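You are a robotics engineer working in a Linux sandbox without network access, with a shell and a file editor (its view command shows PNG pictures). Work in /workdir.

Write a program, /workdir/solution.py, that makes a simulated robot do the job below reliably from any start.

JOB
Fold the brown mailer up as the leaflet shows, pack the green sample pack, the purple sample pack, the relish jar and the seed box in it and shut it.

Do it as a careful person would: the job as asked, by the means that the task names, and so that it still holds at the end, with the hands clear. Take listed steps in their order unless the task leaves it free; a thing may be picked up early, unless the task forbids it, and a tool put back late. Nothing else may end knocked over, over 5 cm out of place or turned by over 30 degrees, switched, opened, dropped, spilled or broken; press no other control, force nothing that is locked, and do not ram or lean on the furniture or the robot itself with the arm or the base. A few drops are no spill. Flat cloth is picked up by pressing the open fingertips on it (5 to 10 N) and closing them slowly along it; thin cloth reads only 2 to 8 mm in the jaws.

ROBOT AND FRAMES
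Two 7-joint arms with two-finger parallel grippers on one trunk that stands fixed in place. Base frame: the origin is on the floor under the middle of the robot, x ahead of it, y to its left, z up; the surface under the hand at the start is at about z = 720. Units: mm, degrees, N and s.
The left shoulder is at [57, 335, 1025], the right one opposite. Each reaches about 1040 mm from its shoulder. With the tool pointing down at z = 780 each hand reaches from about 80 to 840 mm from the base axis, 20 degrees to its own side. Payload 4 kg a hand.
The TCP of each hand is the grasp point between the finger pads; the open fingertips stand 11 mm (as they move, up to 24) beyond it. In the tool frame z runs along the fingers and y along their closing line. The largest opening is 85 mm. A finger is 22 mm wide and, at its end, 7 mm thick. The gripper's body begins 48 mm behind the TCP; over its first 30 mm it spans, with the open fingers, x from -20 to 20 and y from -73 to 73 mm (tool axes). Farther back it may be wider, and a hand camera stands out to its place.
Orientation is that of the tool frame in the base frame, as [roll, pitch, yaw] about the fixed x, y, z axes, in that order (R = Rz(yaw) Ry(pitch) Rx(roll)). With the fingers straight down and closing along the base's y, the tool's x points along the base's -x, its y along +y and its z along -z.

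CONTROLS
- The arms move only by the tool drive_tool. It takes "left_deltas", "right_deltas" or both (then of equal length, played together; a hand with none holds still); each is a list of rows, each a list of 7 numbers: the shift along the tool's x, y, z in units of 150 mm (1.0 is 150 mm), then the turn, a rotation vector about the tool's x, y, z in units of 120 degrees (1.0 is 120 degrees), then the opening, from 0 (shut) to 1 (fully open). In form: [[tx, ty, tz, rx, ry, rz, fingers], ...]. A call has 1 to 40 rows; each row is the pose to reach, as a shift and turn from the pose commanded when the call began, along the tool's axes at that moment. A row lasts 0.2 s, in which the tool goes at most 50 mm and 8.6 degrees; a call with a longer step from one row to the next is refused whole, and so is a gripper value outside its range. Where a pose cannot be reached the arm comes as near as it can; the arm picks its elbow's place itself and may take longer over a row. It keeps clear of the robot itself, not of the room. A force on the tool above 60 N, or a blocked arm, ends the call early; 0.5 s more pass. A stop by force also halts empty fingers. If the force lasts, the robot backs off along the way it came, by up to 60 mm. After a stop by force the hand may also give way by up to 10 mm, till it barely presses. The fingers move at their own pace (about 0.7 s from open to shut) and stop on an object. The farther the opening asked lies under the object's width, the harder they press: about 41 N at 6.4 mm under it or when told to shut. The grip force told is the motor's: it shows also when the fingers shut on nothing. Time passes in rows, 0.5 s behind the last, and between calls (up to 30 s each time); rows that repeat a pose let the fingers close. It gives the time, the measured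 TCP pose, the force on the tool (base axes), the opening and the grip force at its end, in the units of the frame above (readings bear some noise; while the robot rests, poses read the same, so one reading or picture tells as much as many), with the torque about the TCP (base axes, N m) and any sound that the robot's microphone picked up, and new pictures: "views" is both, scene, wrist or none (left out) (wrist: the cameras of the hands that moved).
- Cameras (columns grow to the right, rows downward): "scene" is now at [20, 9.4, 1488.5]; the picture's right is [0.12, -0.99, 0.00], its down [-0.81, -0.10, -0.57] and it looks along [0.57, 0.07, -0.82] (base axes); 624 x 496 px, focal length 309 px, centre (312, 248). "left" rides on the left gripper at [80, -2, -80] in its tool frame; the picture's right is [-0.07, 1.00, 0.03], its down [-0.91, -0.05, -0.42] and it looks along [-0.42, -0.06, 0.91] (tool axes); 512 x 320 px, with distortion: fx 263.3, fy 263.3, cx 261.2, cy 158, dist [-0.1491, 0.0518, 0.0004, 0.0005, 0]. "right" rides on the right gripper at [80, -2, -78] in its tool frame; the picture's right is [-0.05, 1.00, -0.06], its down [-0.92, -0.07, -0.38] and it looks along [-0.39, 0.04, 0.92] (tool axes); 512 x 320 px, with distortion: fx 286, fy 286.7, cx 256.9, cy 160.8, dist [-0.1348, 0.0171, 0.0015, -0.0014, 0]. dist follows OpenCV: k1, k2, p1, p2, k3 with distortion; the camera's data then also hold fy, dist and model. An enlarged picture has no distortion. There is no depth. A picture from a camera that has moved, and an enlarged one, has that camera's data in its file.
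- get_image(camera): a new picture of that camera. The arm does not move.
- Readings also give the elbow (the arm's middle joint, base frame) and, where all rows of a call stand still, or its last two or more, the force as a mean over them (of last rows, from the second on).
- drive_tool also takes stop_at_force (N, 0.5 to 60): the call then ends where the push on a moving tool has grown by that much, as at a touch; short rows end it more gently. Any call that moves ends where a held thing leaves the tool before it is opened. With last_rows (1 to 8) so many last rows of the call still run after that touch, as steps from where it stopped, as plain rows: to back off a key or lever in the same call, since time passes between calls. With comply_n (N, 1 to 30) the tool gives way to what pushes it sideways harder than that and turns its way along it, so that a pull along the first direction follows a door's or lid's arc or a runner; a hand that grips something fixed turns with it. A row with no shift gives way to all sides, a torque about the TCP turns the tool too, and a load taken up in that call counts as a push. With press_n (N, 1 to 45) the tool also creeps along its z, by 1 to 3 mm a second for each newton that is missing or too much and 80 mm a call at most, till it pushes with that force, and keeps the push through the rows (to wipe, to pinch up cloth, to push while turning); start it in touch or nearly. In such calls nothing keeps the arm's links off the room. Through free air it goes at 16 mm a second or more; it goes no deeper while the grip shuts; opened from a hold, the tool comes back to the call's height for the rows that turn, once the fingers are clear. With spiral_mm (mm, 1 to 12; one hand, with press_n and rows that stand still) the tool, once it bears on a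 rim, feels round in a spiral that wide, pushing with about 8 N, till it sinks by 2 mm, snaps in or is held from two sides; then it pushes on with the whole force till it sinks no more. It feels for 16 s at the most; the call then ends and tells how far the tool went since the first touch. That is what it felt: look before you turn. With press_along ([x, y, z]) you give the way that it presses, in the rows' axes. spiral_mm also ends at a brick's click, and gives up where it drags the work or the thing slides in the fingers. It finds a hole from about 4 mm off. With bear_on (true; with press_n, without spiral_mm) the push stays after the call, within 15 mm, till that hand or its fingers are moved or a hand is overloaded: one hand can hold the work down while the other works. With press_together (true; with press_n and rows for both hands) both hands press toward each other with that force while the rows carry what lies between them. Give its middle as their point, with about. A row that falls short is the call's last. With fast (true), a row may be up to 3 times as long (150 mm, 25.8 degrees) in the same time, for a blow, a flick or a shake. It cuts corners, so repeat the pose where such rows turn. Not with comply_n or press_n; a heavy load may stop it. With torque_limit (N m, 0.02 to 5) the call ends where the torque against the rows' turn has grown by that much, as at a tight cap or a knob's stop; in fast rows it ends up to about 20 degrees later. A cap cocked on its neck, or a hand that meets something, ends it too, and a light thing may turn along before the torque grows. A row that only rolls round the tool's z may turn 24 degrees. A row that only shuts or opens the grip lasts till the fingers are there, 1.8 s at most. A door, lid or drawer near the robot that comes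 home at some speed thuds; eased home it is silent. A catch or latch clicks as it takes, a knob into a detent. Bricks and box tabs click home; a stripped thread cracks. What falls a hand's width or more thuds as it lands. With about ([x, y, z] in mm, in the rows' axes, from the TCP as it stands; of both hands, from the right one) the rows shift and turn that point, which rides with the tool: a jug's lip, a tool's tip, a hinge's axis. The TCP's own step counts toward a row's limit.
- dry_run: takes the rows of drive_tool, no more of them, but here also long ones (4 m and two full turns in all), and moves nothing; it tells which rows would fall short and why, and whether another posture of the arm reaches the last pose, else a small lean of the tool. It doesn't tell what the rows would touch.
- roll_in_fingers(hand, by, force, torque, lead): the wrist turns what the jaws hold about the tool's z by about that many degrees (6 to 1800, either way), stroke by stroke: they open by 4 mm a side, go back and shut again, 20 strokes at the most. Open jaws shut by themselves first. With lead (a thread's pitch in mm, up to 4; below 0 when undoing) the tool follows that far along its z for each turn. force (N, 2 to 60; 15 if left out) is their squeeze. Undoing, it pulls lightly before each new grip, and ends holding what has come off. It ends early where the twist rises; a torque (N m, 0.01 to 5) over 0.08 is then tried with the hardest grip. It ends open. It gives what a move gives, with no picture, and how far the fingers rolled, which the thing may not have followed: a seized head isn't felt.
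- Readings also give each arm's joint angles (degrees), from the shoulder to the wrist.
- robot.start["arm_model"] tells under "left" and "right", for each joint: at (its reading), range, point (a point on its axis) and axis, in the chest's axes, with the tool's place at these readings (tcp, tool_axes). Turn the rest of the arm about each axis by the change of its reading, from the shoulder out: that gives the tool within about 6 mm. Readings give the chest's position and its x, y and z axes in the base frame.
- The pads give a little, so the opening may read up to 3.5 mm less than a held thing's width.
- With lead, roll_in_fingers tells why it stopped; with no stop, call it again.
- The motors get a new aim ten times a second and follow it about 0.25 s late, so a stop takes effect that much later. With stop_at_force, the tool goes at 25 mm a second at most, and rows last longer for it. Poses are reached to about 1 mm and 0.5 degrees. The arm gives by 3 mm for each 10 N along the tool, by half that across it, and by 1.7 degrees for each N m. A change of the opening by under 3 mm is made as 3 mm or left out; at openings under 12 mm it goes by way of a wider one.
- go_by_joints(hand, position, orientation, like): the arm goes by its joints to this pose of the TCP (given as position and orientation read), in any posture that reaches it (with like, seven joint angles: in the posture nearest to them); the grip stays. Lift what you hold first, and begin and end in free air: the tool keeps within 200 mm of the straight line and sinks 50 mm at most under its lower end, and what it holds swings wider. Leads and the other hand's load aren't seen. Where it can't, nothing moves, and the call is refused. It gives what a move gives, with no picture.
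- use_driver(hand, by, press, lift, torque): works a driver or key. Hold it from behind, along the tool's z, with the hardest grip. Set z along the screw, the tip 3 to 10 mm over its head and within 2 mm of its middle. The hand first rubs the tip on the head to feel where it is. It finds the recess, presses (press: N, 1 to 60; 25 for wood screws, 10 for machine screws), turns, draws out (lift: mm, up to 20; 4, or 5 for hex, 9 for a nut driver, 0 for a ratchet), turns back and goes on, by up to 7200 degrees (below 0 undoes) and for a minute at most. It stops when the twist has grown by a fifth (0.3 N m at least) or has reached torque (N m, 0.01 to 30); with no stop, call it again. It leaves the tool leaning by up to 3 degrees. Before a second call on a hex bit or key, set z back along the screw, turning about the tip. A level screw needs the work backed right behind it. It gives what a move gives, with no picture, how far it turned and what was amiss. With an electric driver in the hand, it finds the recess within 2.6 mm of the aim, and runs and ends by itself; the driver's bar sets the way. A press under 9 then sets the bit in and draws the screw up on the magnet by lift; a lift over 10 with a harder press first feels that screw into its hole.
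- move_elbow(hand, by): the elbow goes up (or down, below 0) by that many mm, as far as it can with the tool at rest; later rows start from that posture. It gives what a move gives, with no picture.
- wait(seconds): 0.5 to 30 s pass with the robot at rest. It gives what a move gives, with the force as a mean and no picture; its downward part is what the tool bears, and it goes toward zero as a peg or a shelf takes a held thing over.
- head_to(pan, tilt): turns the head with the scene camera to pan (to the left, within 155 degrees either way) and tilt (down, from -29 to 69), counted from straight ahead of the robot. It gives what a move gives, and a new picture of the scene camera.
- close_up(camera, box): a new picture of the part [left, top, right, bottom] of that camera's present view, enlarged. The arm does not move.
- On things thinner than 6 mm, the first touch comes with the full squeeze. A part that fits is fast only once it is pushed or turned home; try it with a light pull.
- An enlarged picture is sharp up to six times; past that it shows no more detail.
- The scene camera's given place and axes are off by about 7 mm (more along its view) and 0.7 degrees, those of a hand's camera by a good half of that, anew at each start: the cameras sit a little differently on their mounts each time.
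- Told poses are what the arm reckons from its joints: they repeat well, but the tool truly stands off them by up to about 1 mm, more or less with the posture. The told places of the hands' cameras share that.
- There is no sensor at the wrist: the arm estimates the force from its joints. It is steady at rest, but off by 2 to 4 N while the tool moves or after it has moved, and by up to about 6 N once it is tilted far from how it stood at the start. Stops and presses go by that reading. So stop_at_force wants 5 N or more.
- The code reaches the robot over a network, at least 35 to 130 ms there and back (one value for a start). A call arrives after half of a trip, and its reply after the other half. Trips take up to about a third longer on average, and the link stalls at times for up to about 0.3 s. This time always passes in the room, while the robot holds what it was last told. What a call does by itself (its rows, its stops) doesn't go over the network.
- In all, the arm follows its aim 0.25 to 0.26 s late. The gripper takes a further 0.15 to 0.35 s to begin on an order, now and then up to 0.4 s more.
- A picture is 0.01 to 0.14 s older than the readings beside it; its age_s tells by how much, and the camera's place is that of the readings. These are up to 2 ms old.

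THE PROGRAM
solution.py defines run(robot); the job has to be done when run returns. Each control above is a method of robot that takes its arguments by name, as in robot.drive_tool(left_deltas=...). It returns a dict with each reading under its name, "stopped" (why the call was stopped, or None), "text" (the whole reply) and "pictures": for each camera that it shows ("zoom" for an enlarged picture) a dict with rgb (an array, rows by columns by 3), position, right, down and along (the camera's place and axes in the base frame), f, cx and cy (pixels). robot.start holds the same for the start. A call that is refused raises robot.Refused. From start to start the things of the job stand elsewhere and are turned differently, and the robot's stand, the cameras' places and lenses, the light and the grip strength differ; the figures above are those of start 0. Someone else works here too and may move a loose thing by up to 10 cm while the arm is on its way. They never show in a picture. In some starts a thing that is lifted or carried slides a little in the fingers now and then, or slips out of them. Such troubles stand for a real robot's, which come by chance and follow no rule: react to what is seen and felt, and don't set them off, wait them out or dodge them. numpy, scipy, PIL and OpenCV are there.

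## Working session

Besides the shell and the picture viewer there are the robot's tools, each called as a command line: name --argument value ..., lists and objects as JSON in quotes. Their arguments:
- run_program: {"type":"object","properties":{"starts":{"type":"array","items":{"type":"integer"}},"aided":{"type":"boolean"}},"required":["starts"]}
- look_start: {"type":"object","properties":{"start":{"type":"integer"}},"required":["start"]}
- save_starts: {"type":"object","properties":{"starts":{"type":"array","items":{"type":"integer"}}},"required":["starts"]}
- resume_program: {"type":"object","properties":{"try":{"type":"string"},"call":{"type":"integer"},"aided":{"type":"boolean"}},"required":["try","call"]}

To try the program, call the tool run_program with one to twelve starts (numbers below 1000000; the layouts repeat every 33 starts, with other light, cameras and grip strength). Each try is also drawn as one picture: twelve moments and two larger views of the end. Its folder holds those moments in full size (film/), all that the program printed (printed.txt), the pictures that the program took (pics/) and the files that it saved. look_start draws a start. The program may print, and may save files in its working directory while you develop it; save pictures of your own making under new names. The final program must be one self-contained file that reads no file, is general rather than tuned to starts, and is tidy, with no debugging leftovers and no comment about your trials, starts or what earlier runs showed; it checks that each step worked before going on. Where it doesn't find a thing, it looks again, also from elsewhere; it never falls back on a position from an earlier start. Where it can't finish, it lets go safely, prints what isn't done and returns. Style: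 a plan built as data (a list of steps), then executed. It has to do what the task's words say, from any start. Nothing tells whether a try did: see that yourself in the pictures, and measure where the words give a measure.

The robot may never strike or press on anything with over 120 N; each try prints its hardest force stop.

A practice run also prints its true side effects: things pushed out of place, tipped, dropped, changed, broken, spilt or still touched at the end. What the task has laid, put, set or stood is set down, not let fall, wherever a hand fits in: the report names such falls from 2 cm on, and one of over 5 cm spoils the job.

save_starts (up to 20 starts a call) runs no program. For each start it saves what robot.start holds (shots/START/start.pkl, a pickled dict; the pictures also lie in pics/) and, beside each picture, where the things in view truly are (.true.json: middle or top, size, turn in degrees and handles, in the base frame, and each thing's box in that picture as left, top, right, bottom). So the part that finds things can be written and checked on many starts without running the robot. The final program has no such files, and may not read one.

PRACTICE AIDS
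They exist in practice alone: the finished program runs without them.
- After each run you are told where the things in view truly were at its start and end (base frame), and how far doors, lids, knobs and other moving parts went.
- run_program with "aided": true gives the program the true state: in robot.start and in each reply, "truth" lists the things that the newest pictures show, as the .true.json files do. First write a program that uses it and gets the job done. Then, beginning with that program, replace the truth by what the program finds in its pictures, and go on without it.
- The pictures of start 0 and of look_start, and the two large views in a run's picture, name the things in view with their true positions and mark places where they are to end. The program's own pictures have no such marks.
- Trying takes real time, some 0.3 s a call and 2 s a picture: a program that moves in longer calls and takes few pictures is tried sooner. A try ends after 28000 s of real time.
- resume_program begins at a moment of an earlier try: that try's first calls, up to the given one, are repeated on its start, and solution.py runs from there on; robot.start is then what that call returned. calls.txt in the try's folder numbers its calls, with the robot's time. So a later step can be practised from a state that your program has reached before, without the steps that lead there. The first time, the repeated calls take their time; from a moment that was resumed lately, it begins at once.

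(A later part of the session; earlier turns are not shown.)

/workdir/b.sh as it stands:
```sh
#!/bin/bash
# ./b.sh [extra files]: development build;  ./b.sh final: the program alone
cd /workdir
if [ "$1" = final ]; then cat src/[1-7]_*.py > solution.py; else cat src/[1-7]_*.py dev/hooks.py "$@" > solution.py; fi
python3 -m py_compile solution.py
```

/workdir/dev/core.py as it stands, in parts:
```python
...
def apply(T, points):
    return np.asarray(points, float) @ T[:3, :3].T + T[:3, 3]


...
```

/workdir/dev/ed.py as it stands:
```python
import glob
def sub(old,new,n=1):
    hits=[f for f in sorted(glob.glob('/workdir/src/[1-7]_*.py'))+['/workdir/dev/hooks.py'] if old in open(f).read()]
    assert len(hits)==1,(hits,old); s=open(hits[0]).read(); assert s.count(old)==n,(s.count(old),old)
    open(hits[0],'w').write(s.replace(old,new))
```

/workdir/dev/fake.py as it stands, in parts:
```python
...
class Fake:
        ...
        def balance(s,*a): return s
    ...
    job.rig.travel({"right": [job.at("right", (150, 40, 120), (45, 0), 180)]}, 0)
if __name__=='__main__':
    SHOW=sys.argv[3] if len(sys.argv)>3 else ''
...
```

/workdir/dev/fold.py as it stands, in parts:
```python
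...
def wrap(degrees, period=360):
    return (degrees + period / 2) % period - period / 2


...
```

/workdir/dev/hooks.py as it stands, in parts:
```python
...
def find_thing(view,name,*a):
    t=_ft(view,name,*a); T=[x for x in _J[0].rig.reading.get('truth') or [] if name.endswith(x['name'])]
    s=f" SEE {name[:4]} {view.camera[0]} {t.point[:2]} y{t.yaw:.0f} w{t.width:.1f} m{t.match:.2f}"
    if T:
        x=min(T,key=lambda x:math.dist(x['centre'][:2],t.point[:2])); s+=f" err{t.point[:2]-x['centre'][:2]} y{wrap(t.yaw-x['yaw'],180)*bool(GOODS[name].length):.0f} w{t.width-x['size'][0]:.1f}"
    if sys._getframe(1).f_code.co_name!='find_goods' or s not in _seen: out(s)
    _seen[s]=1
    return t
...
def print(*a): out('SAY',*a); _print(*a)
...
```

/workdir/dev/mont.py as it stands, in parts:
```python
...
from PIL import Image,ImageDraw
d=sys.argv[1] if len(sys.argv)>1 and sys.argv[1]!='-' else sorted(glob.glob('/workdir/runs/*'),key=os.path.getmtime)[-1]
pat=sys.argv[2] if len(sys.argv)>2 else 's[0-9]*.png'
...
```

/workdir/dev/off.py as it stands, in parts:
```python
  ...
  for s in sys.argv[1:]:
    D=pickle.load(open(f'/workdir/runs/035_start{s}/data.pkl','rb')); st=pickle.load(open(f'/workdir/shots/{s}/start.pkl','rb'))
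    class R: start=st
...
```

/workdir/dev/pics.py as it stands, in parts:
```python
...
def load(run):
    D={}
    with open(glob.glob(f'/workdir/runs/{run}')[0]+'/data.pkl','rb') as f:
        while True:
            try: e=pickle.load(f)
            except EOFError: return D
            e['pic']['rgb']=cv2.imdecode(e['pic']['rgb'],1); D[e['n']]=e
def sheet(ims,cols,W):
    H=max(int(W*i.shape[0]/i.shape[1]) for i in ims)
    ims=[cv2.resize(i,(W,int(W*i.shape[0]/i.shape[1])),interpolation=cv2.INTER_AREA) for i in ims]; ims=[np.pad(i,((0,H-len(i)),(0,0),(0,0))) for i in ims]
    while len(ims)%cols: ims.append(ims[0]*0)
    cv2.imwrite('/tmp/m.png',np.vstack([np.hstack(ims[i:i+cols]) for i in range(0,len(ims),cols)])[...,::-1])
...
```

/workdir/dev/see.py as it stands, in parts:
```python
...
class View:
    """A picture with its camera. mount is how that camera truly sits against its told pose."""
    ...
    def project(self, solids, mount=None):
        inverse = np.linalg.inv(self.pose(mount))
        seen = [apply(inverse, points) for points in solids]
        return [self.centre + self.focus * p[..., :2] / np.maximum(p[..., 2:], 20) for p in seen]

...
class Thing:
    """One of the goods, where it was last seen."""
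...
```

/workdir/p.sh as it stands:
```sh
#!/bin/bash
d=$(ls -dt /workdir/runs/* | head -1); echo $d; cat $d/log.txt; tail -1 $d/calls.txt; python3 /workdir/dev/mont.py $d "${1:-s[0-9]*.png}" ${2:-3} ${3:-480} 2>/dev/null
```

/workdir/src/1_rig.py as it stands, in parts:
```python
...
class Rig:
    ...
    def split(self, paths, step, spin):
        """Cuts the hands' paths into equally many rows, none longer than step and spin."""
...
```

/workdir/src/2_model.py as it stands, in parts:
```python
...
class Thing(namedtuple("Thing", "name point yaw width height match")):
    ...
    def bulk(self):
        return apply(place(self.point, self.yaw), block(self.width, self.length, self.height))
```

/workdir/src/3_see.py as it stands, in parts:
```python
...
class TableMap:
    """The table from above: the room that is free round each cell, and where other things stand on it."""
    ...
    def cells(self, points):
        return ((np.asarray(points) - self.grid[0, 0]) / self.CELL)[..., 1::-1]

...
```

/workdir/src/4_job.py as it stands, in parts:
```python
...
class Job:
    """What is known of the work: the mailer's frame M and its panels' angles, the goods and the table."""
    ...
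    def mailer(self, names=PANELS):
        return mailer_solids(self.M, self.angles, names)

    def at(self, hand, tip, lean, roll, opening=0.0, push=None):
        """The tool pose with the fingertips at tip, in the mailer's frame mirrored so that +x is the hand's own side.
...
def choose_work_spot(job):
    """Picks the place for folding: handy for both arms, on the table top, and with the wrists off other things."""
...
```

```bash
cd /workdir && python3 - <<'E'
import pickle,glob,numpy as np,sys,cv2
for d in sorted(glob.glob('runs/064*')):
    print(d[-4:],end=' ')
    with open(d+'/arm.pkl','rb') as f:
        try:
            while True:
                n,step,fn,elbow,T,aim,rows,J=pickle.load(f)
                if fn=='fold_wing': print('E',[int(v) for v in elbow],'W',[int(v) for v in T[:3,3]-310*T[:3,2]],[int(v) for v in J],end='\n     ')
        except EOFError: print()
sys.path.insert(0,'dev'); from pics import sheet
ims=[]
for d in sorted(glob.glob('runs/064*')):
    with open(d+'/states.pkl','rb') as f:
        for _ in range(3): e=pickle.load(f)
    im=cv2.cvtColor(e[4]['room']*2,cv2.COLOR_GRAY2RGB)
    for p in e[4]['clutter']: im[int((p[0]-180)/5),int((p[1]+640)/5)]=(255,0,0)
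    p=e[2]['work_spot'][:3,3]; cv2.circle(im,(int((p[1]+640)/5),int((p[0]-180)/5)),3,(0,200,0),-1); print(d[-4:],p)
    ims.append(np.ascontiguousarray(im[::-1,::-1]))
sheet(ims,3,400)
E
```

```text
2971 E [339, 635, 1102] W [562, 440, 1002] [-46, 80, -69, 90, 15, 44, 85]
     E [380, 568, 1158] W [352, 314, 974] [-35, 72, -55, 133, 13, -38, 82]
     E [261, 689, 1111] W [497, 504, 1018] [-59, 79, -73, 100, 18, 47, 85]
     
2973 E [382, 589, 1103] W [587, 372, 1007] [-37, 79, -69, 87, 15, 39, 81]
     E [419, 483, 1181] W [375, 246, 980] [-22, 68, -53, 127, 8, -42, 75]
     E [312, 655, 1115] W [519, 436, 1024] [-50, 78, -73, 100, 19, 40, 79]
     
2975 E [388, 580, 1104] W [587, 359, 1005] [-36, 79, -69, 87, 15, 39, 81]
     E [424, 469, 1183] W [375, 236, 978] [-19, 68, -52, 127, 8, -42, 74]
     E [321, 648, 1112] W [521, 424, 1023] [-49, 78, -73, 100, 20, 39, 79]
     
2976 E [398, 568, 1102] W [587, 340, 1001] [-33, 80, -69, 87, 15, 37, 81]
     E [433, 449, 1180] W [374, 217, 975] [-16, 69, -52, 126, 6, -44, 75]
     E [332, 640, 1110] W [520, 405, 1019] [-47, 79, -73, 101, 21, 36, 77]
     
2979 E [369, 604, 1102] W [576, 390, 1002] [-40, 80, -69, 89, 15, 40, 83]
     E [413, 507, 1171] W [366, 265, 975] [-25, 70, -54, 130, 9, -42, 78]
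     E [297, 665, 1112] W [510, 455, 1019] [-53, 78, -73, 100, 19, 41, 81]
     
3001 E [411, 551, 1099] W [610, 327, 1005] [-30, 80, -69, 82, 15, 42, 82]
     E [429, 455, 1181] W [389, 219, 978] [-17, 68, -53, 124, 10, -38, 74]
     E [348, 624, 1105] W [547, 397, 1021] [-44, 79, -73, 95, 19, 42, 80]
     
2971 [485.          30.         711.63834044]
2973 [505.         -40.         717.23834044]
2975 [505.         -50.         715.53826836]
2976 [505.         -70.         712.03823233]
2979 [495.         -20.         712.53826836]
3001 [505.         -70.         715.43823233]
```

View /tmp/m.png

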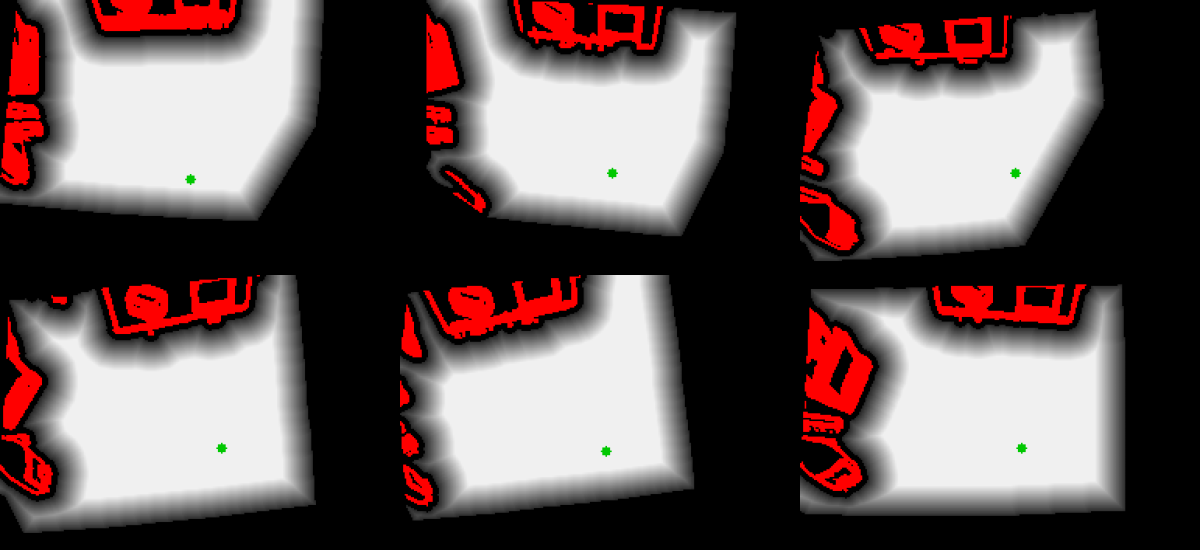

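```bash
cd /workdir && cat > dev/maps.py <<'E'
"""python3 dev/maps.py RUNGLOB...: the table map and work spot, anew from the logged pictures"""
import sys,glob,pickle,types,cv2,numpy as np
sys.path.insert(0,'/workdir/dev'); from pics import sheet
S=types.ModuleType('S'); exec(''.join(open(f).read() for f in sorted(glob.glob('/workdir/src/[1-7]_*.py'))),S.__dict__)
def entry(d):
    with open(d+'/data.pkl','rb') as f:
        try:
            while True:
                e=pickle.load(f)
                if e['by']=='find_goods': e['pic']['rgb']=cv2.imdecode(e['pic']['rgb'],1); return e
        except EOFError: pass
def build(e):
    job=S.Job.__new__(S.Job); job.M,job.angles=e['M'],e['angles']; job.things={n:S.Thing(*t) for n,t in e['things'].items()}
    view=S.View(e['pic'],'scene',e['mounts']['scene']).balance(job.mailer()); got={}
    br=S.TableMap.beyond_rims
    def spy(self,edges,*a): got['faint']=edges; got['beyond']=br(self,edges,*a); return got['beyond']
    S.TableMap.beyond_rims=spy
    job.map=S.TableMap(view,S.apply(job.M,S.MIDDLE),job.mailer()+[t.bulk() for t in job.things.values()]); S.TableMap.beyond_rims=br
    S.choose_work_spot(job); px=view.project([job.map.grid])[0].astype('f4')
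    top=cv2.remap(e['pic']['rgb'],px[...,0],px[...,1],1)
    return job,top,got
if __name__=='__main__':
    ims=[]; full=sys.argv[1]=='-f'; seen=set()
    for d in sum((sorted(glob.glob('/workdir/runs/'+g)) for g in sys.argv[1+full:]),[]):
        try: e=entry(d)
        except Exception as x: e=None
        if not e or d.split('start')[1] in seen: continue
        seen.add(d.split('start')[1])
        job,top,got=build(e); im=top.copy(); im[got['beyond']]//=2
        if full: im[got['faint']]=(0,0,255)
        c=job.map.cells(job.map.clutter).astype(int); im[c[:,1],c[:,0]]=(255,0,0)
        cv2.circle(im,job.map.cells(job.work_spot[:3,3]).astype(int),3,(0,200,0),-1)
        im=np.ascontiguousarray(im[::-1,::-1]); cv2.putText(im,d.split('start')[1]+' %d,%d'%tuple(job.work_spot[:2,3]),(70,90),0,0.5,(0,0,0),1)
        ims+=[np.ascontiguousarray(top[::-1,::-1])]*full+[im]
    sheet(ims,2 if full else 6,500 if full else 256); print(len(ims))
E
python3 dev/maps.py -f '064_start297[135]'
```

```text
6
```

View /tmp/m.png

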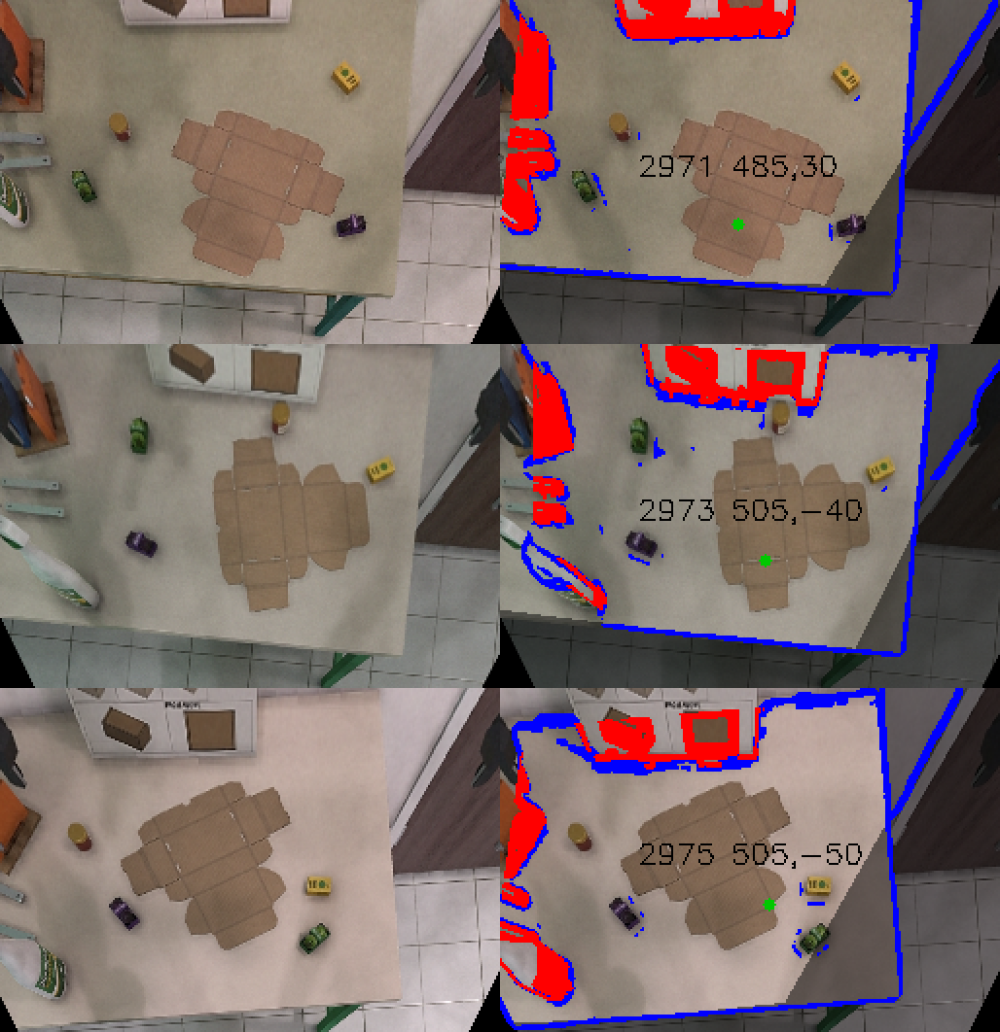

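```bash
cd /workdir && python3 - <<'E'
import sys; sys.path.insert(0,'dev')
from ed import sub
sub('''        """The cells beyond the table's front and sides: long straight edges that have all the points on one side."""
''','''        """The cells beyond the table's front and sides: long edges at right angles, with all the points inside."""
''')
sub('''        for offset, angle in [] if lines is None else lines[:, 0]:
''','''        for offset, angle in [] if lines is None else lines[:, 0]:
            if abs(wrap(math.degrees(angle - lines[0, 0, 1]), 90)) > 5:
                continue
''')
E
python3 dev/maps.py '064*' '052*' '049*' '04[3-8]*'
```

```text
36
```

View /tmp/m.png

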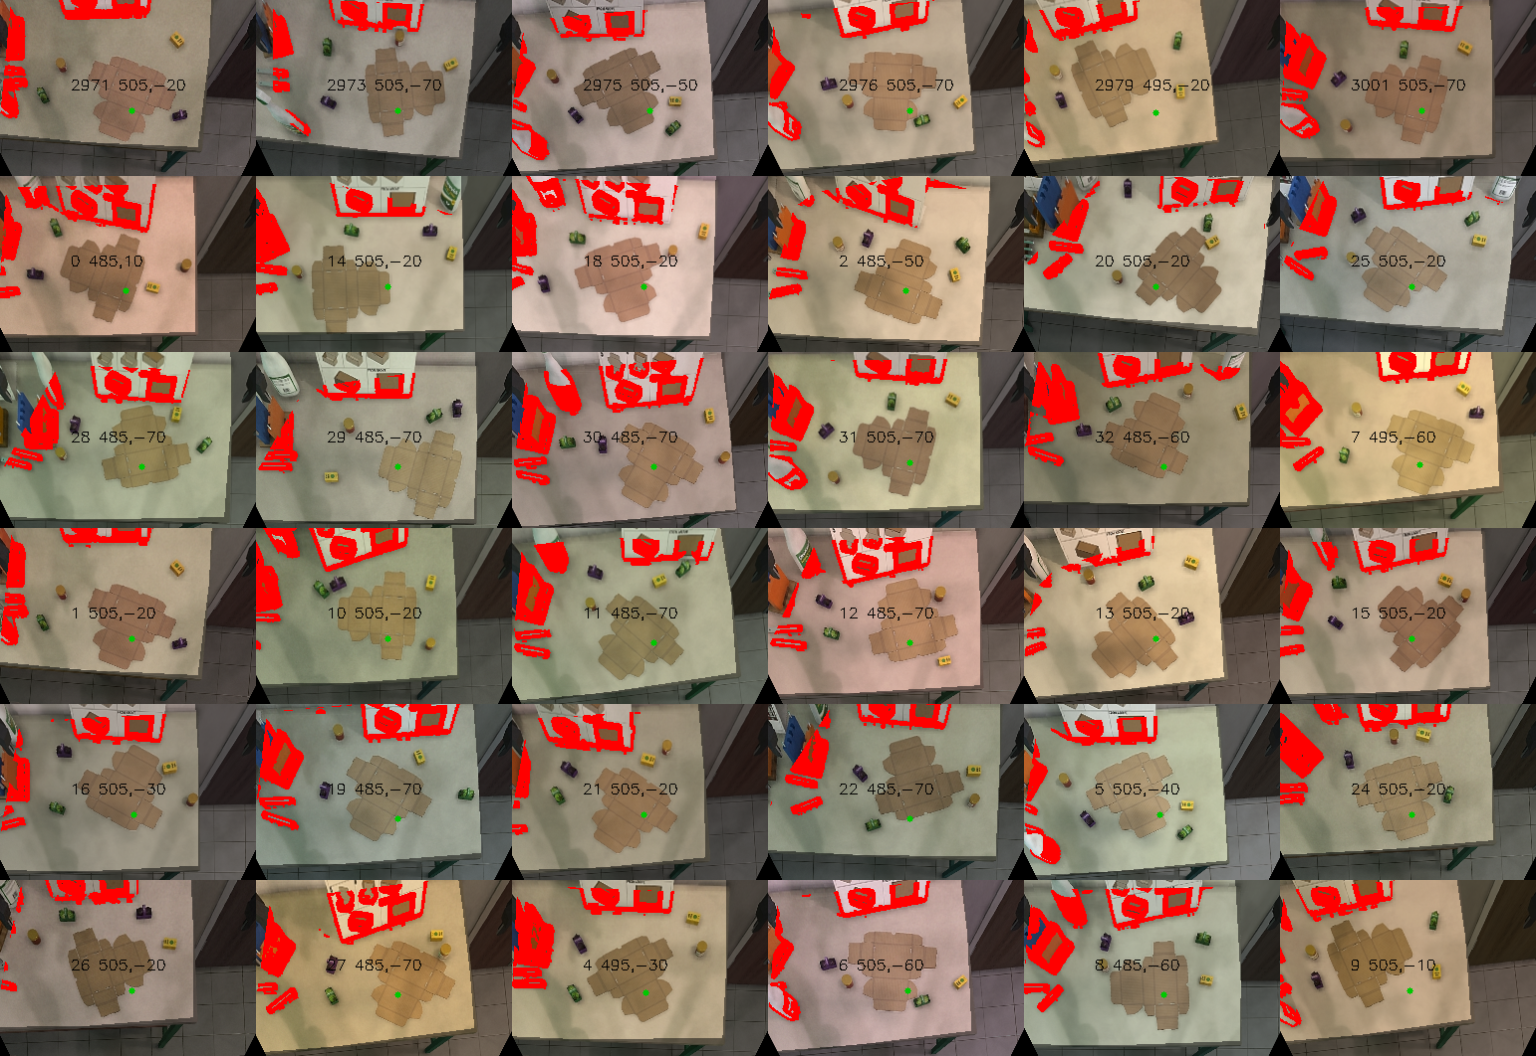

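```bash
cd /workdir && python3 - <<'E'
import sys; sys.path.insert(0,'dev')
from ed import sub
sub("aside = job.at(hand, (190, 20, 130), (58, 0), 90)","aside = job.at(hand, (190, 20, 140), (47, 0), 90)")
sub("job.at(hand, (180, 90, 120), (58, 0), 90)","job.at(hand, (180, 90, 125), (51, 0), 90)")
E
python3 dev/res.py 064_start2976 22 24
```

```text
resume 064_start2976 call 363
```

resume_program --try "064_start2976" --call 363 --aided true

```text
start 2976: the program ran to its end; ended at 861 s after 57 calls; force stops 0; side effects: none; picture: runs/065_start2976/film.png
truly, at the start (base frame, mm): brown mailer middle [680.0, 17.0, 714.0], turned 87.0 degrees; sample pack middle [450.0, -129.0, 728.0], turned -161.0 degrees; brown mailer inside top [676.0, 17.0, 715.0], turned 87.0 degrees; sample pack middle [632.0, 335.0, 728.0], turned -166.0 degrees; relish jar middle [540.0, 236.0, 729.0], turned 176.0 degrees; seed box middle [542.0, -320.0, 721.0], turned 39.0 degrees; brown mailer left lid wing middle [504.0, -82.0, 714.0], turned to 0.0 degrees (shut 90.0, open 0.0); brown mailer left back ear middle [589.0, -98.0, 714.0], turned to 0.0 degrees (shut 90.0, open 0.0); spray bottle middle [413.0, 521.0, 847.0], turned -178.0 degrees; brown mailer left inner wall middle [669.0, -175.0, 714.0], turned to 0.0 degrees (shut 90.0, open 0.0); brown mailer left wall top middle [671.0, -143.0, 714.0], turned to 0.0 degrees (shut 90.0, open 0.0); brown mailer left outer wall middle [673.0, -111.0, 714.0], turned to -0.0 degrees (shut 90.0, open 0.0); brown mailer right lid wing middle [516.0, 135.0, 714.0], turned to 0.0 degrees (shut 90.0, open 0.0); brown mailer lid middle [511.0, 26.0, 714.0], turned to -0.0 degrees (shut 90.0, open 0.0);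 brown mailer right back ear middle [603.0, 141.0, 714.0], turned to 0.0 degrees (shut 90.0, open 0.0); brown mailer back wall middle [594.0, 22.0, 714.0], turned to -0.0 degrees (shut 90.0, open 0.0)
truly, at the end (base frame, mm): brown mailer middle [505.0, -69.0, 714.0], turned -89.0 degrees; sample pack middle [522.0, -12.0, 731.0], turned 91.0 degrees; brown mailer inside top [509.0, -69.0, 715.0], turned -89.0 degrees; sample pack middle [523.0, -125.0, 731.0], turned 91.0 degrees; relish jar middle [535.0, -68.0, 732.0], turned 28.0 degrees; spray bottle middle [413.0, 521.0, 847.0], turned -178.0 degrees; brown mailer right wall top middle [506.0, -165.0, 772.0], turned to 92.7 degrees (shut 90.0, open 0.0); brown mailer right front ear middle [474.0, -165.0, 742.0], turned to 89.5 degrees (shut 90.0, open 0.0); brown mailer right outer wall middle [506.0, -168.0, 743.0], turned to 89.5 degrees (shut 90.0, open 0.0); brown mailer right lid wing middle [507.0, -154.0, 748.0], turned to 95.9 degrees (shut 90.0, open 0.0); brown mailer right inner wall middle [506.0, -161.0, 743.0], turned to 86.6 degrees (shut 90.0, open 0.0); brown mailer right back ear middle [537.0, -164.0, 741.0], turned to 89.5 degrees (shut 90.0, open 0.0); brown mailer lid middle [506.0, -69.0, 770.0], turned to 91.4 degrees (shut 90.0, open 0.0); brown mailer front wall middle [449.0, -70.0, 743.0], turned to 89.3 degrees (shut 90.0, open 0.0); brown mailer tuck flap middle [452.0, -70.0, 742.0], turned to 88.1 degrees (shut 90.0, open 0.0)
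truly, parts that move: brown mailer left lid wing turns from 90 (shut) to 0 (open) degrees: 0 at the start, -0.7 to 167.1 on the way, 98.1 at the end; brown mailer left back ear turns from 90 (shut) to 0 (open) degrees: 0 at the start, -41.9 to 155.5 on the way, 89.5 at the end; brown mailer left inner wall turns from 90 (shut) to 0 (open) degrees: 0 at the start, 0 to 110.5 on the way, 90.6 at the end; brown mailer left wall top turns from 90 (shut) to 0 (open) degrees: 0 at the start, 0 to 93.6 on the way, 88.7 at the end; brown mailer left outer wall turns from 90 (shut) to 0 (open) degrees: -0 at the start, -0.1 to 91 on the way, 89.5 at the end; brown mailer right lid wing turns from 90 (shut) to 0 (open) degrees: 0 at the start, -0.2 to 162.7 on the way, 95.9 at the end; brown mailer lid turns from 90 (shut) to 0 (open) degrees: -0 at the start, -4.2 to 91.5 on the way, 91.4 at the end; brown mailer right back ear turns from 90 (shut) to 0 (open) degrees: 0 at the start, -41.9 to 153.6 on the way, 89.5 at the end
```

```bash
cd /workdir; python3 dev/clear.py runs/065*; python3 - <<'E'
import pickle
with open('/workdir/runs/065_start2976/arm.pkl','rb') as f:
    try:
        while True:
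            n,step,fn,elbow,T,aim,rows,J=pickle.load(f)
            if fn=='fold_wing': print('E',[int(v) for v in elbow],'W',[int(v) for v in T[:3,3]-310*T[:3,2]],[int(v) for v in J])
    except EOFError: pass
E
for r in 064_start2976 065_start2976; do awk '/^STEP 22/,/^STEP 24/' runs/$r/log.txt | grep -E "fold_wing|LOC|leant|SAY" | sed -E 's/ +/ /g; s/ (sam|rel|see)\[[^ ]*//g' | cut -c1-140; done
```

```text
2976 | fold_wing:lid 98 | shut_lid:lid 192 | fold_wing~:lid 206 | go_home:lid 219 | go_home~:lid 220 | front_wall_held~:lid 242 | shut_lid~:lid 304
E [397, 571, 1098] W [587, 341, 1001] [-34, 80, -70, 87, 16, 37, 80]
E [431, 444, 1185] W [374, 218, 974] [-15, 68, -51, 126, 8, -44, 72]
E [339, 593, 1196] W [522, 366, 1080] [-41, 66, -69, 101, 21, 37, 70]
 #367 [737] fold_wing:1207 l[-123.6 84.1 112.9] F[-2 -2 1] o0.0/31 
 #368 [742] fold_wing:1208 l[-47.1 48.1 112.9] F[-1 -4 1] o0.0/31 LlidWg=168 lid=-4
 #369 [749] fold_wing:1209 
 #370 [753] fold_wing:1210 l[-190. 20.2 130.6] F[1 -2 1] o0.0/31 bW=89 LlidWg=100 lid=-1
 LOC [ 0.2 -0.1 -0.3] edge1.00 LlidWg=109(100)
 #381 [769] fold_wing:1207 r[124.2 85.5 112.9] F[0 -1 0] o0.0/32
 #382 [774] fold_wing:1208 r[47.2 48.4 113.3] F[1 -2 -2] o0.0/32 M=509,-67,714y-89t0 RlidWg=165 lid=-4
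 #383 [782] fold_wing:1209 
 #384 [786] fold_wing:1210 r[190.5 20. 130.4] F[-2 -1 -2] o0.0/31 RlidWg=98 lid=-1
 LOC [-0.5 -0.4 -0.1] edge0.99 RlidWg=99(98)
 #369 [738] fold_wing:1209 l[-124.5 85. 113.2] F[-2 -2 1] o0.0/31 LWt=89 LbE=90
 #370 [743] fold_wing:1210 l[-46.5 48.1 113.7] F[-1 -4 0] o0.0/31 M=508,-67,714y-90t0 LlidWg=167 lid=-4
 #371 [750] fold_wing:1211 
 #372 [754] fold_wing:1212 l[-190.2 20.5 140.5] F[-1 -1 1] o0.0/32 bW=89 LlidWg=99 lid=-1
 LOC [-0.1 -0.5 -0.3] edge1.00 LlidWg=108(99)
 #383 [770] fold_wing:1209 r[124.8 84.7 113.3] F[1 -1 -2] o0.0/31 
 #384 [775] fold_wing:1210 r[47.2 48.4 113.3] F[1 -3 -3] o0.0/31 M=510,-68,714y-89t0 RlidWg=163 lid=-4
 #385 [783] fold_wing:1211 RlidWg=162
 #386 [786] fold_wing:1212 r[189.7 19.9 140.3] F[-2 0 -2] o0.0/31 M=509,-69,714y-89t0 RlidWg=96 lid=-1
 LOC [-0.1 0.3 -0.3] edge0.99 RlidWg=97(96)
```

```bash
cd /workdir && ./b.sh final && cp solution.py keep/final_d.py && diff keep/final_c.py solution.py; awk 'length>120' solution.py | wc -l; grep -nE "truth|open\(|pickle|imwrite" solution.py
```

```text
638c638
<         """The cells beyond the table's front and sides: long straight edges that have all the points on one side."""
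---
>         """The cells beyond the table's front and sides: long edges at right angles, with all the points inside."""
641a642,643
>             if abs(wrap(math.degrees(angle - lines[0, 0, 1]), 90)) > 5:
>                 continue
1018c1020
<     rig, press = job.rig, Press((145, -25), (45, 0), 170, 31)
---
>     rig, press = job.rig, Press((145, -25), (37, 0), 170, 31)
1205c1207
<     aside = job.at(hand, (190, 20, 130), (58, 0), 90)
---
>     aside = job.at(hand, (190, 20, 140), (47, 0), 90)
1207c1209
<         rig.travel({hand: [aside, job.at(hand, (180, 90, 120), (58, 0), 90), on_wing(-25, 46)]}, 0)
---
>         rig.travel({hand: [aside, job.at(hand, (180, 90, 125), (51, 0), 90), on_wing(-25, 46)]}, 0)
0
```

run_program --starts '[3960,3961,3962,3963,3964,3965,3966,3968,3969,3970,3991]'

```text
start 3960: the program ran to its end; ended at 847 s after 404 calls; force stops 0; side effects: none; picture: runs/066_start3960/film.png
truly, at the start (base frame, mm): brown mailer middle [546.0, 57.0, 721.0], turned -19.0 degrees; sample pack middle [791.0, 355.0, 736.0], turned -71.0 degrees; brown mailer inside top [548.0, 61.0, 723.0], turned -19.0 degrees; sample pack middle [559.0, 458.0, 736.0], turned 175.0 degrees; relish jar middle [598.0, -286.0, 736.0], turned 99.0 degrees; seed box middle [494.0, -126.0, 728.0], turned -15.0 degrees; brown mailer left lid wing middle [500.0, 254.0, 721.0], turned to 0.0 degrees (shut 90.0, open 0.0); brown mailer tuck flap middle [629.0, 293.0, 721.0], turned to -0.0 degrees (shut 90.0, open 0.0); brown mailer lid middle [602.0, 217.0, 721.0], turned to -0.0 degrees (shut 90.0, open 0.0); brown mailer left back ear middle [461.0, 176.0, 721.0], turned to 0.0 degrees (shut 90.0, open 0.0); brown mailer back wall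 middle [575.0, 138.0, 721.0], turned to -0.0 degrees (shut 90.0, open 0.0); brown mailer right lid wing middle [705.0, 183.0, 721.0], turned to 0.0 degrees (shut 90.0, open 0.0); brown mailer front wall middle [518.0, -23.0, 721.0], turned to 0.0 degrees (shut 90.0, open 0.0); brown mailer left front ear middle [406.0, 17.0, 721.0], turned to -0.0 degrees (shut 90.0, open 0.0); brown mailer left outer wall middle [426.0, 99.0, 721.0], turned to -0.0 degrees (shut 90.0, open 0.0); brown mailer left wall top middle [395.0, 110.0, 721.0], turned to 0.0 degrees (shut 90.0, open 0.0)
truly, at the end (base frame, mm): brown mailer middle [482.0, 5.0, 721.0], turned -92.0 degrees; sample pack middle [502.0, 63.0, 739.0], turned -93.0 degrees; brown mailer inside top [486.0, 5.0, 723.0], turned -92.0 degrees; sample pack middle [498.0, -54.0, 739.0], turned 88.0 degrees; brown mailer left wall top middle [486.0, 100.0, 779.0], turned to 90.9 degrees (shut 90.0, open 0.0); brown mailer right wall top middle [479.0, -90.0, 779.0], turned to 92.7 degrees (shut 90.0, open 0.0); brown mailer left front ear middle [454.0, 101.0, 749.0], turned to 89.5 degrees (shut 90.0, open 0.0); brown mailer left outer wall middle [486.0, 103.0, 751.0], turned to 89.5 degrees (shut 90.0, open 0.0); brown mailer left lid wing middle [486.0, 89.0, 756.0], turned to 96.7 degrees (shut 90.0, open 0.0); brown mailer left inner wall middle [486.0, 96.0, 751.0], turned to 88.4 degrees (shut 90.0, open 0.0); brown mailer right front ear middle [447.0, -89.0, 749.0], turned to 89.5 degrees (shut 90.0, open 0.0); brown mailer right outer wall middle [478.0, -94.0, 751.0], turned to 89.5 degrees (shut 90.0, open 0.0); brown mailer right inner wall middle [479.0, -87.0, 751.0], turned to 86.5 degrees (shut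 90.0, open 0.0); brown mailer right lid wing middle [479.0, -79.0, 756.0], turned to 97.8 degrees (shut 90.0, open 0.0); brown mailer left back ear middle [517.0, 99.0, 749.0], turned to 89.5 degrees (shut 90.0, open 0.0); brown mailer right back ear middle [510.0, -91.0, 749.0], turned to 89.5 degrees (shut 90.0, open 0.0)
truly, parts that move: brown mailer left lid wing turns from 90 (shut) to 0 (open) degrees: 0 at the start, -0.5 to 164.8 on the way, 96.7 at the end; brown mailer tuck flap turns from 90 (shut) to 0 (open) degrees: -0 at the start, -0 to 104.2 on the way, 88.3 at the end; brown mailer lid turns from 90 (shut) to 0 (open) degrees: -0 at the start, -4.4 to 91.2 on the way, 91.2 at the end; brown mailer left back ear turns from 90 (shut) to 0 (open) degrees: 0 at the start, -30.5 to 153.1 on the way, 89.5 at the end; brown mailer back wall turns from 90 (shut) to 0 (open) degrees: -0 at the start, -0 to 149.4 on the way, 91.2 at the end; brown mailer right lid wing turns from 90 (shut) to 0 (open) degrees: 0 at the start, -0.8 to 165 on the way, 97.8 at the end; brown mailer front wall turns from 90 (shut) to 0 (open) degrees: 0 at the start, 0 to 155.6 on the way, 89.2 at the end; brown mailer left front ear turns from 90 (shut) to 0 (open) degrees: -0 at the start, -61.2 to 172 on the way, 89.5 at the end
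Trying to clear the relish jar out of the way: the fingers found no relish jar
The mailer is folded, packed and shut.

start 3961: the program ran to its end; ended at 862 s after 394 calls; force stops 0; side effects: none; picture: runs/066_start3961/film.png
truly, at the start (base frame, mm): brown mailer middle [629.0, -22.0, 713.0], turned 69.0 degrees; sample pack middle [577.0, 424.0, 729.0], turned -66.0 degrees; brown mailer inside top [625.0, -21.0, 715.0], turned 69.0 degrees; sample pack middle [472.0, -258.0, 729.0], turned 12.0 degrees; relish jar middle [720.0, 327.0, 729.0], turned 43.0 degrees; seed box middle [849.0, -246.0, 720.0], turned 132.0 degrees; brown mailer left inner wall middle [559.0, -201.0, 713.0], turned to 0.0 degrees (shut 90.0, open 0.0); brown mailer left wall top middle [571.0, -171.0, 713.0], turned to 0.0 degrees (shut 90.0, open 0.0); brown mailer left back ear middle [507.0, -103.0, 713.0], turned to 0.0 degrees (shut 90.0, open 0.0); brown mailer left outer wall middle [582.0, -141.0, 713.0], turned to -0.0 degrees (shut 90.0, open 0.0); brown mailer right lid wing middle [509.0, 141.0, 713.0], turned to 0.0 degrees (shut 90.0, open 0.0); brown mailer right back ear middle [594.0, 120.0, 713.0], turned to 0.0 degrees (shut 90.0, open 0.0); brown mailer left lid wing middle [431.0, -61.0, 713.0], turned to 0.0 degrees (shut 90.0, open 0.0); brown mailer left front ear middle [664.0, -164.0, 713.0], turned to -0.0 degrees (shut 90.0, open 0.0); brown mailer right inner wall middle [698.0, 157.0, 713.0], turned to 0.0 degrees (shut 90.0, open 0.0); brown mailer right wall top middle [687.0, 127.0, 713.0], turned to 0.0 degrees (shut 90.0, open 0.0)
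truly, at the end (base frame, mm): brown mailer middle [505.0, -19.0, 713.0], turned -89.0 degrees; sample pack middle [524.0, 38.0, 732.0], turned -89.0 degrees; brown mailer inside top [509.0, -19.0, 715.0], turned -89.0 degrees; relish jar middle [537.0, -18.0, 732.0], turned -16.0 degrees; seed box middle [482.0, -19.0, 723.0], turned 1.0 degrees; brown mailer right wall top middle [506.0, -114.0, 771.0], turned to 92.9 degrees (shut 90.0, open 0.0); spray bottle middle [524.0, 598.0, 847.0], turned 10.0 degrees; brown mailer right front ear middle [474.0, -115.0, 741.0], turned to 89.5 degrees (shut 90.0, open 0.0); brown mailer left wall top middle [503.0, 76.0, 771.0], turned to 90.2 degrees (shut 90.0, open 0.0); brown mailer right outer wall middle [506.0, -118.0, 743.0], turned to 89.5 degrees (shut 90.0, open 0.0); brown mailer right lid wing middle [507.0, -102.0, 748.0], turned to 99.6 degrees (shut 90.0, open 0.0); brown mailer right inner wall middle [506.0, -110.0, 742.0], turned to 86.4 degrees (shut 90.0, open 0.0); brown mailer right back ear middle [537.0, -114.0, 740.0], turned to 89.5 degrees (shut 90.0, open 0.0); brown mailer left front ear middle [471.0, 76.0, 741.0], turned to 89.5 degrees (shut 90.0, open 0.0); brown mailer left outer wall middle [503.0, 80.0, 743.0], turned to 89.5 degrees (shut 90.0, open 0.0); brown mailer left inner wall middle [503.0, 72.0, 743.0], turned to 89.1 degrees (shut 90.0, open 0.0)
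truly, parts that move: brown mailer left inner wall turns from 90 (shut) to 0 (open) degrees: 0 at the start, 0 to 111.7 on the way, 89.1 at the end; brown mailer left wall top turns from 90 (shut) to 0 (open) degrees: 0 at the start, 0 to 91.7 on the way, 90.2 at the end; brown mailer left back ear turns from 90 (shut) to 0 (open) degrees: 0 at the start, -33.6 to 152.2 on the way, 89.5 at the end; brown mailer left outer wall turns from 90 (shut) to 0 (open) degrees: -0 at the start, -0.1 to 90.9 on the way, 89.5 at the end; brown mailer right lid wing turns from 90 (shut) to 0 (open) degrees: 0 at the start, -0.7 to 167.7 on the way, 99.6 at the end; brown mailer right back ear turns from 90 (shut) to 0 (open) degrees: 0 at the start, -33.6 to 155.5 on the way, 89.5 at the end; brown mailer left lid wing turns from 90 (shut) to 0 (open) degrees: 0 at the start, -0.9 to 166.5 on the way, 97.6 at the end; brown mailer left front ear turns from 90 (shut) to 0 (open) degrees: -0 at the start, -59.6 to 172 on the way, 89.5 at the end
The mailer is folded, packed and shut.

start 3962: the program ran to its end; ended at 814 s after 403 calls; force stops 0; side effects: none; picture: runs/066_start3962/film.png
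truly, at the start (base frame, mm): brown mailer middle [462.0, -13.0, 722.0], turned -110.0 degrees; sample pack middle [705.0, -334.0, 738.0], turned -49.0 degrees; brown mailer inside top [466.0, -14.0, 723.0], turned -110.0 degrees; sample pack middle [737.0, 140.0, 738.0], turned -112.0 degrees; relish jar middle [702.0, 282.0, 738.0], turned -94.0 degrees; seed box middle [558.0, -294.0, 729.0], turned 107.0 degrees; brown mailer right back ear middle [501.0, -154.0, 722.0], turned to 0.0 degrees (shut 90.0, open 0.0); brown mailer right lid wing middle [586.0, -172.0, 722.0], turned to 0.0 degrees (shut 90.0, open 0.0); brown mailer right wall top middle [408.0, -163.0, 722.0], turned to 0.0 degrees (shut 90.0, open 0.0); brown mailer right inner wall middle [397.0, -193.0, 722.0], turned to 0.0 degrees (shut 90.0, open 0.0); brown mailer right outer wall middle [419.0, -133.0, 722.0], turned to -0.0 degrees (shut 90.0, open 0.0); brown mailer back wall middle [543.0, -42.0, 722.0], turned to -0.0 degrees (shut 90.0, open 0.0); brown mailer left wall top middle [516.0, 137.0, 722.0], turned to 0.0 degrees (shut 90.0, open 0.0); brown mailer left inner wall middle [527.0, 167.0, 722.0], turned to 0.0 degrees (shut 90.0, open 0.0); brown mailer left outer wall middle [505.0, 107.0, 722.0], turned to -0.0 degrees (shut 90.0, open 0.0); brown mailer lid middle [621.0, -70.0, 722.0], turned to -0.0 degrees (shut 90.0, open 0.0)
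truly, at the end (base frame, mm): brown mailer middle [483.0, -52.0, 722.0], turned -90.0 degrees; sample pack middle [502.0, 3.0, 741.0], turned -90.0 degrees; brown mailer inside top [487.0, -52.0, 723.0], turned -90.0 degrees; sample pack middle [501.0, -111.0, 741.0], turned -88.0 degrees; relish jar middle [514.0, -53.0, 741.0], turned -153.0 degrees; seed box middle [459.0, -53.0, 732.0], turned -180.0 degrees; brown mailer right wall top middle [483.0, -147.0, 780.0], turned to 92.7 degrees (shut 90.0, open 0.0); brown mailer right outer wall middle [483.0, -150.0, 751.0], turned to 89.5 degrees (shut 90.0, open 0.0); brown mailer right lid wing middle [484.0, -136.0, 757.0], turned to 98.1 degrees (shut 90.0, open 0.0); brown mailer right inner wall middle [483.0, -143.0, 751.0], turned to 86.6 degrees (shut 90.0, open 0.0); brown mailer right back ear middle [514.0, -147.0, 749.0], turned to 89.5 degrees (shut 90.0, open 0.0); brown mailer lid middle [484.0, -52.0, 778.0], turned to 91.4 degrees (shut 90.0, open 0.0); brown mailer left wall top middle [484.0, 43.0, 780.0], turned to 90.2 degrees (shut 90.0, open 0.0); brown mailer front wall middle [427.0, -52.0, 751.0], turned to 89.4 degrees (shut 90.0, open 0.0); keeper bar middle [478.0, 562.0, 725.0], turned 12.0 degrees; brown mailer tuck flap middle [430.0, -52.0, 750.0], turned to 88.1 degrees (shut 90.0, open 0.0)
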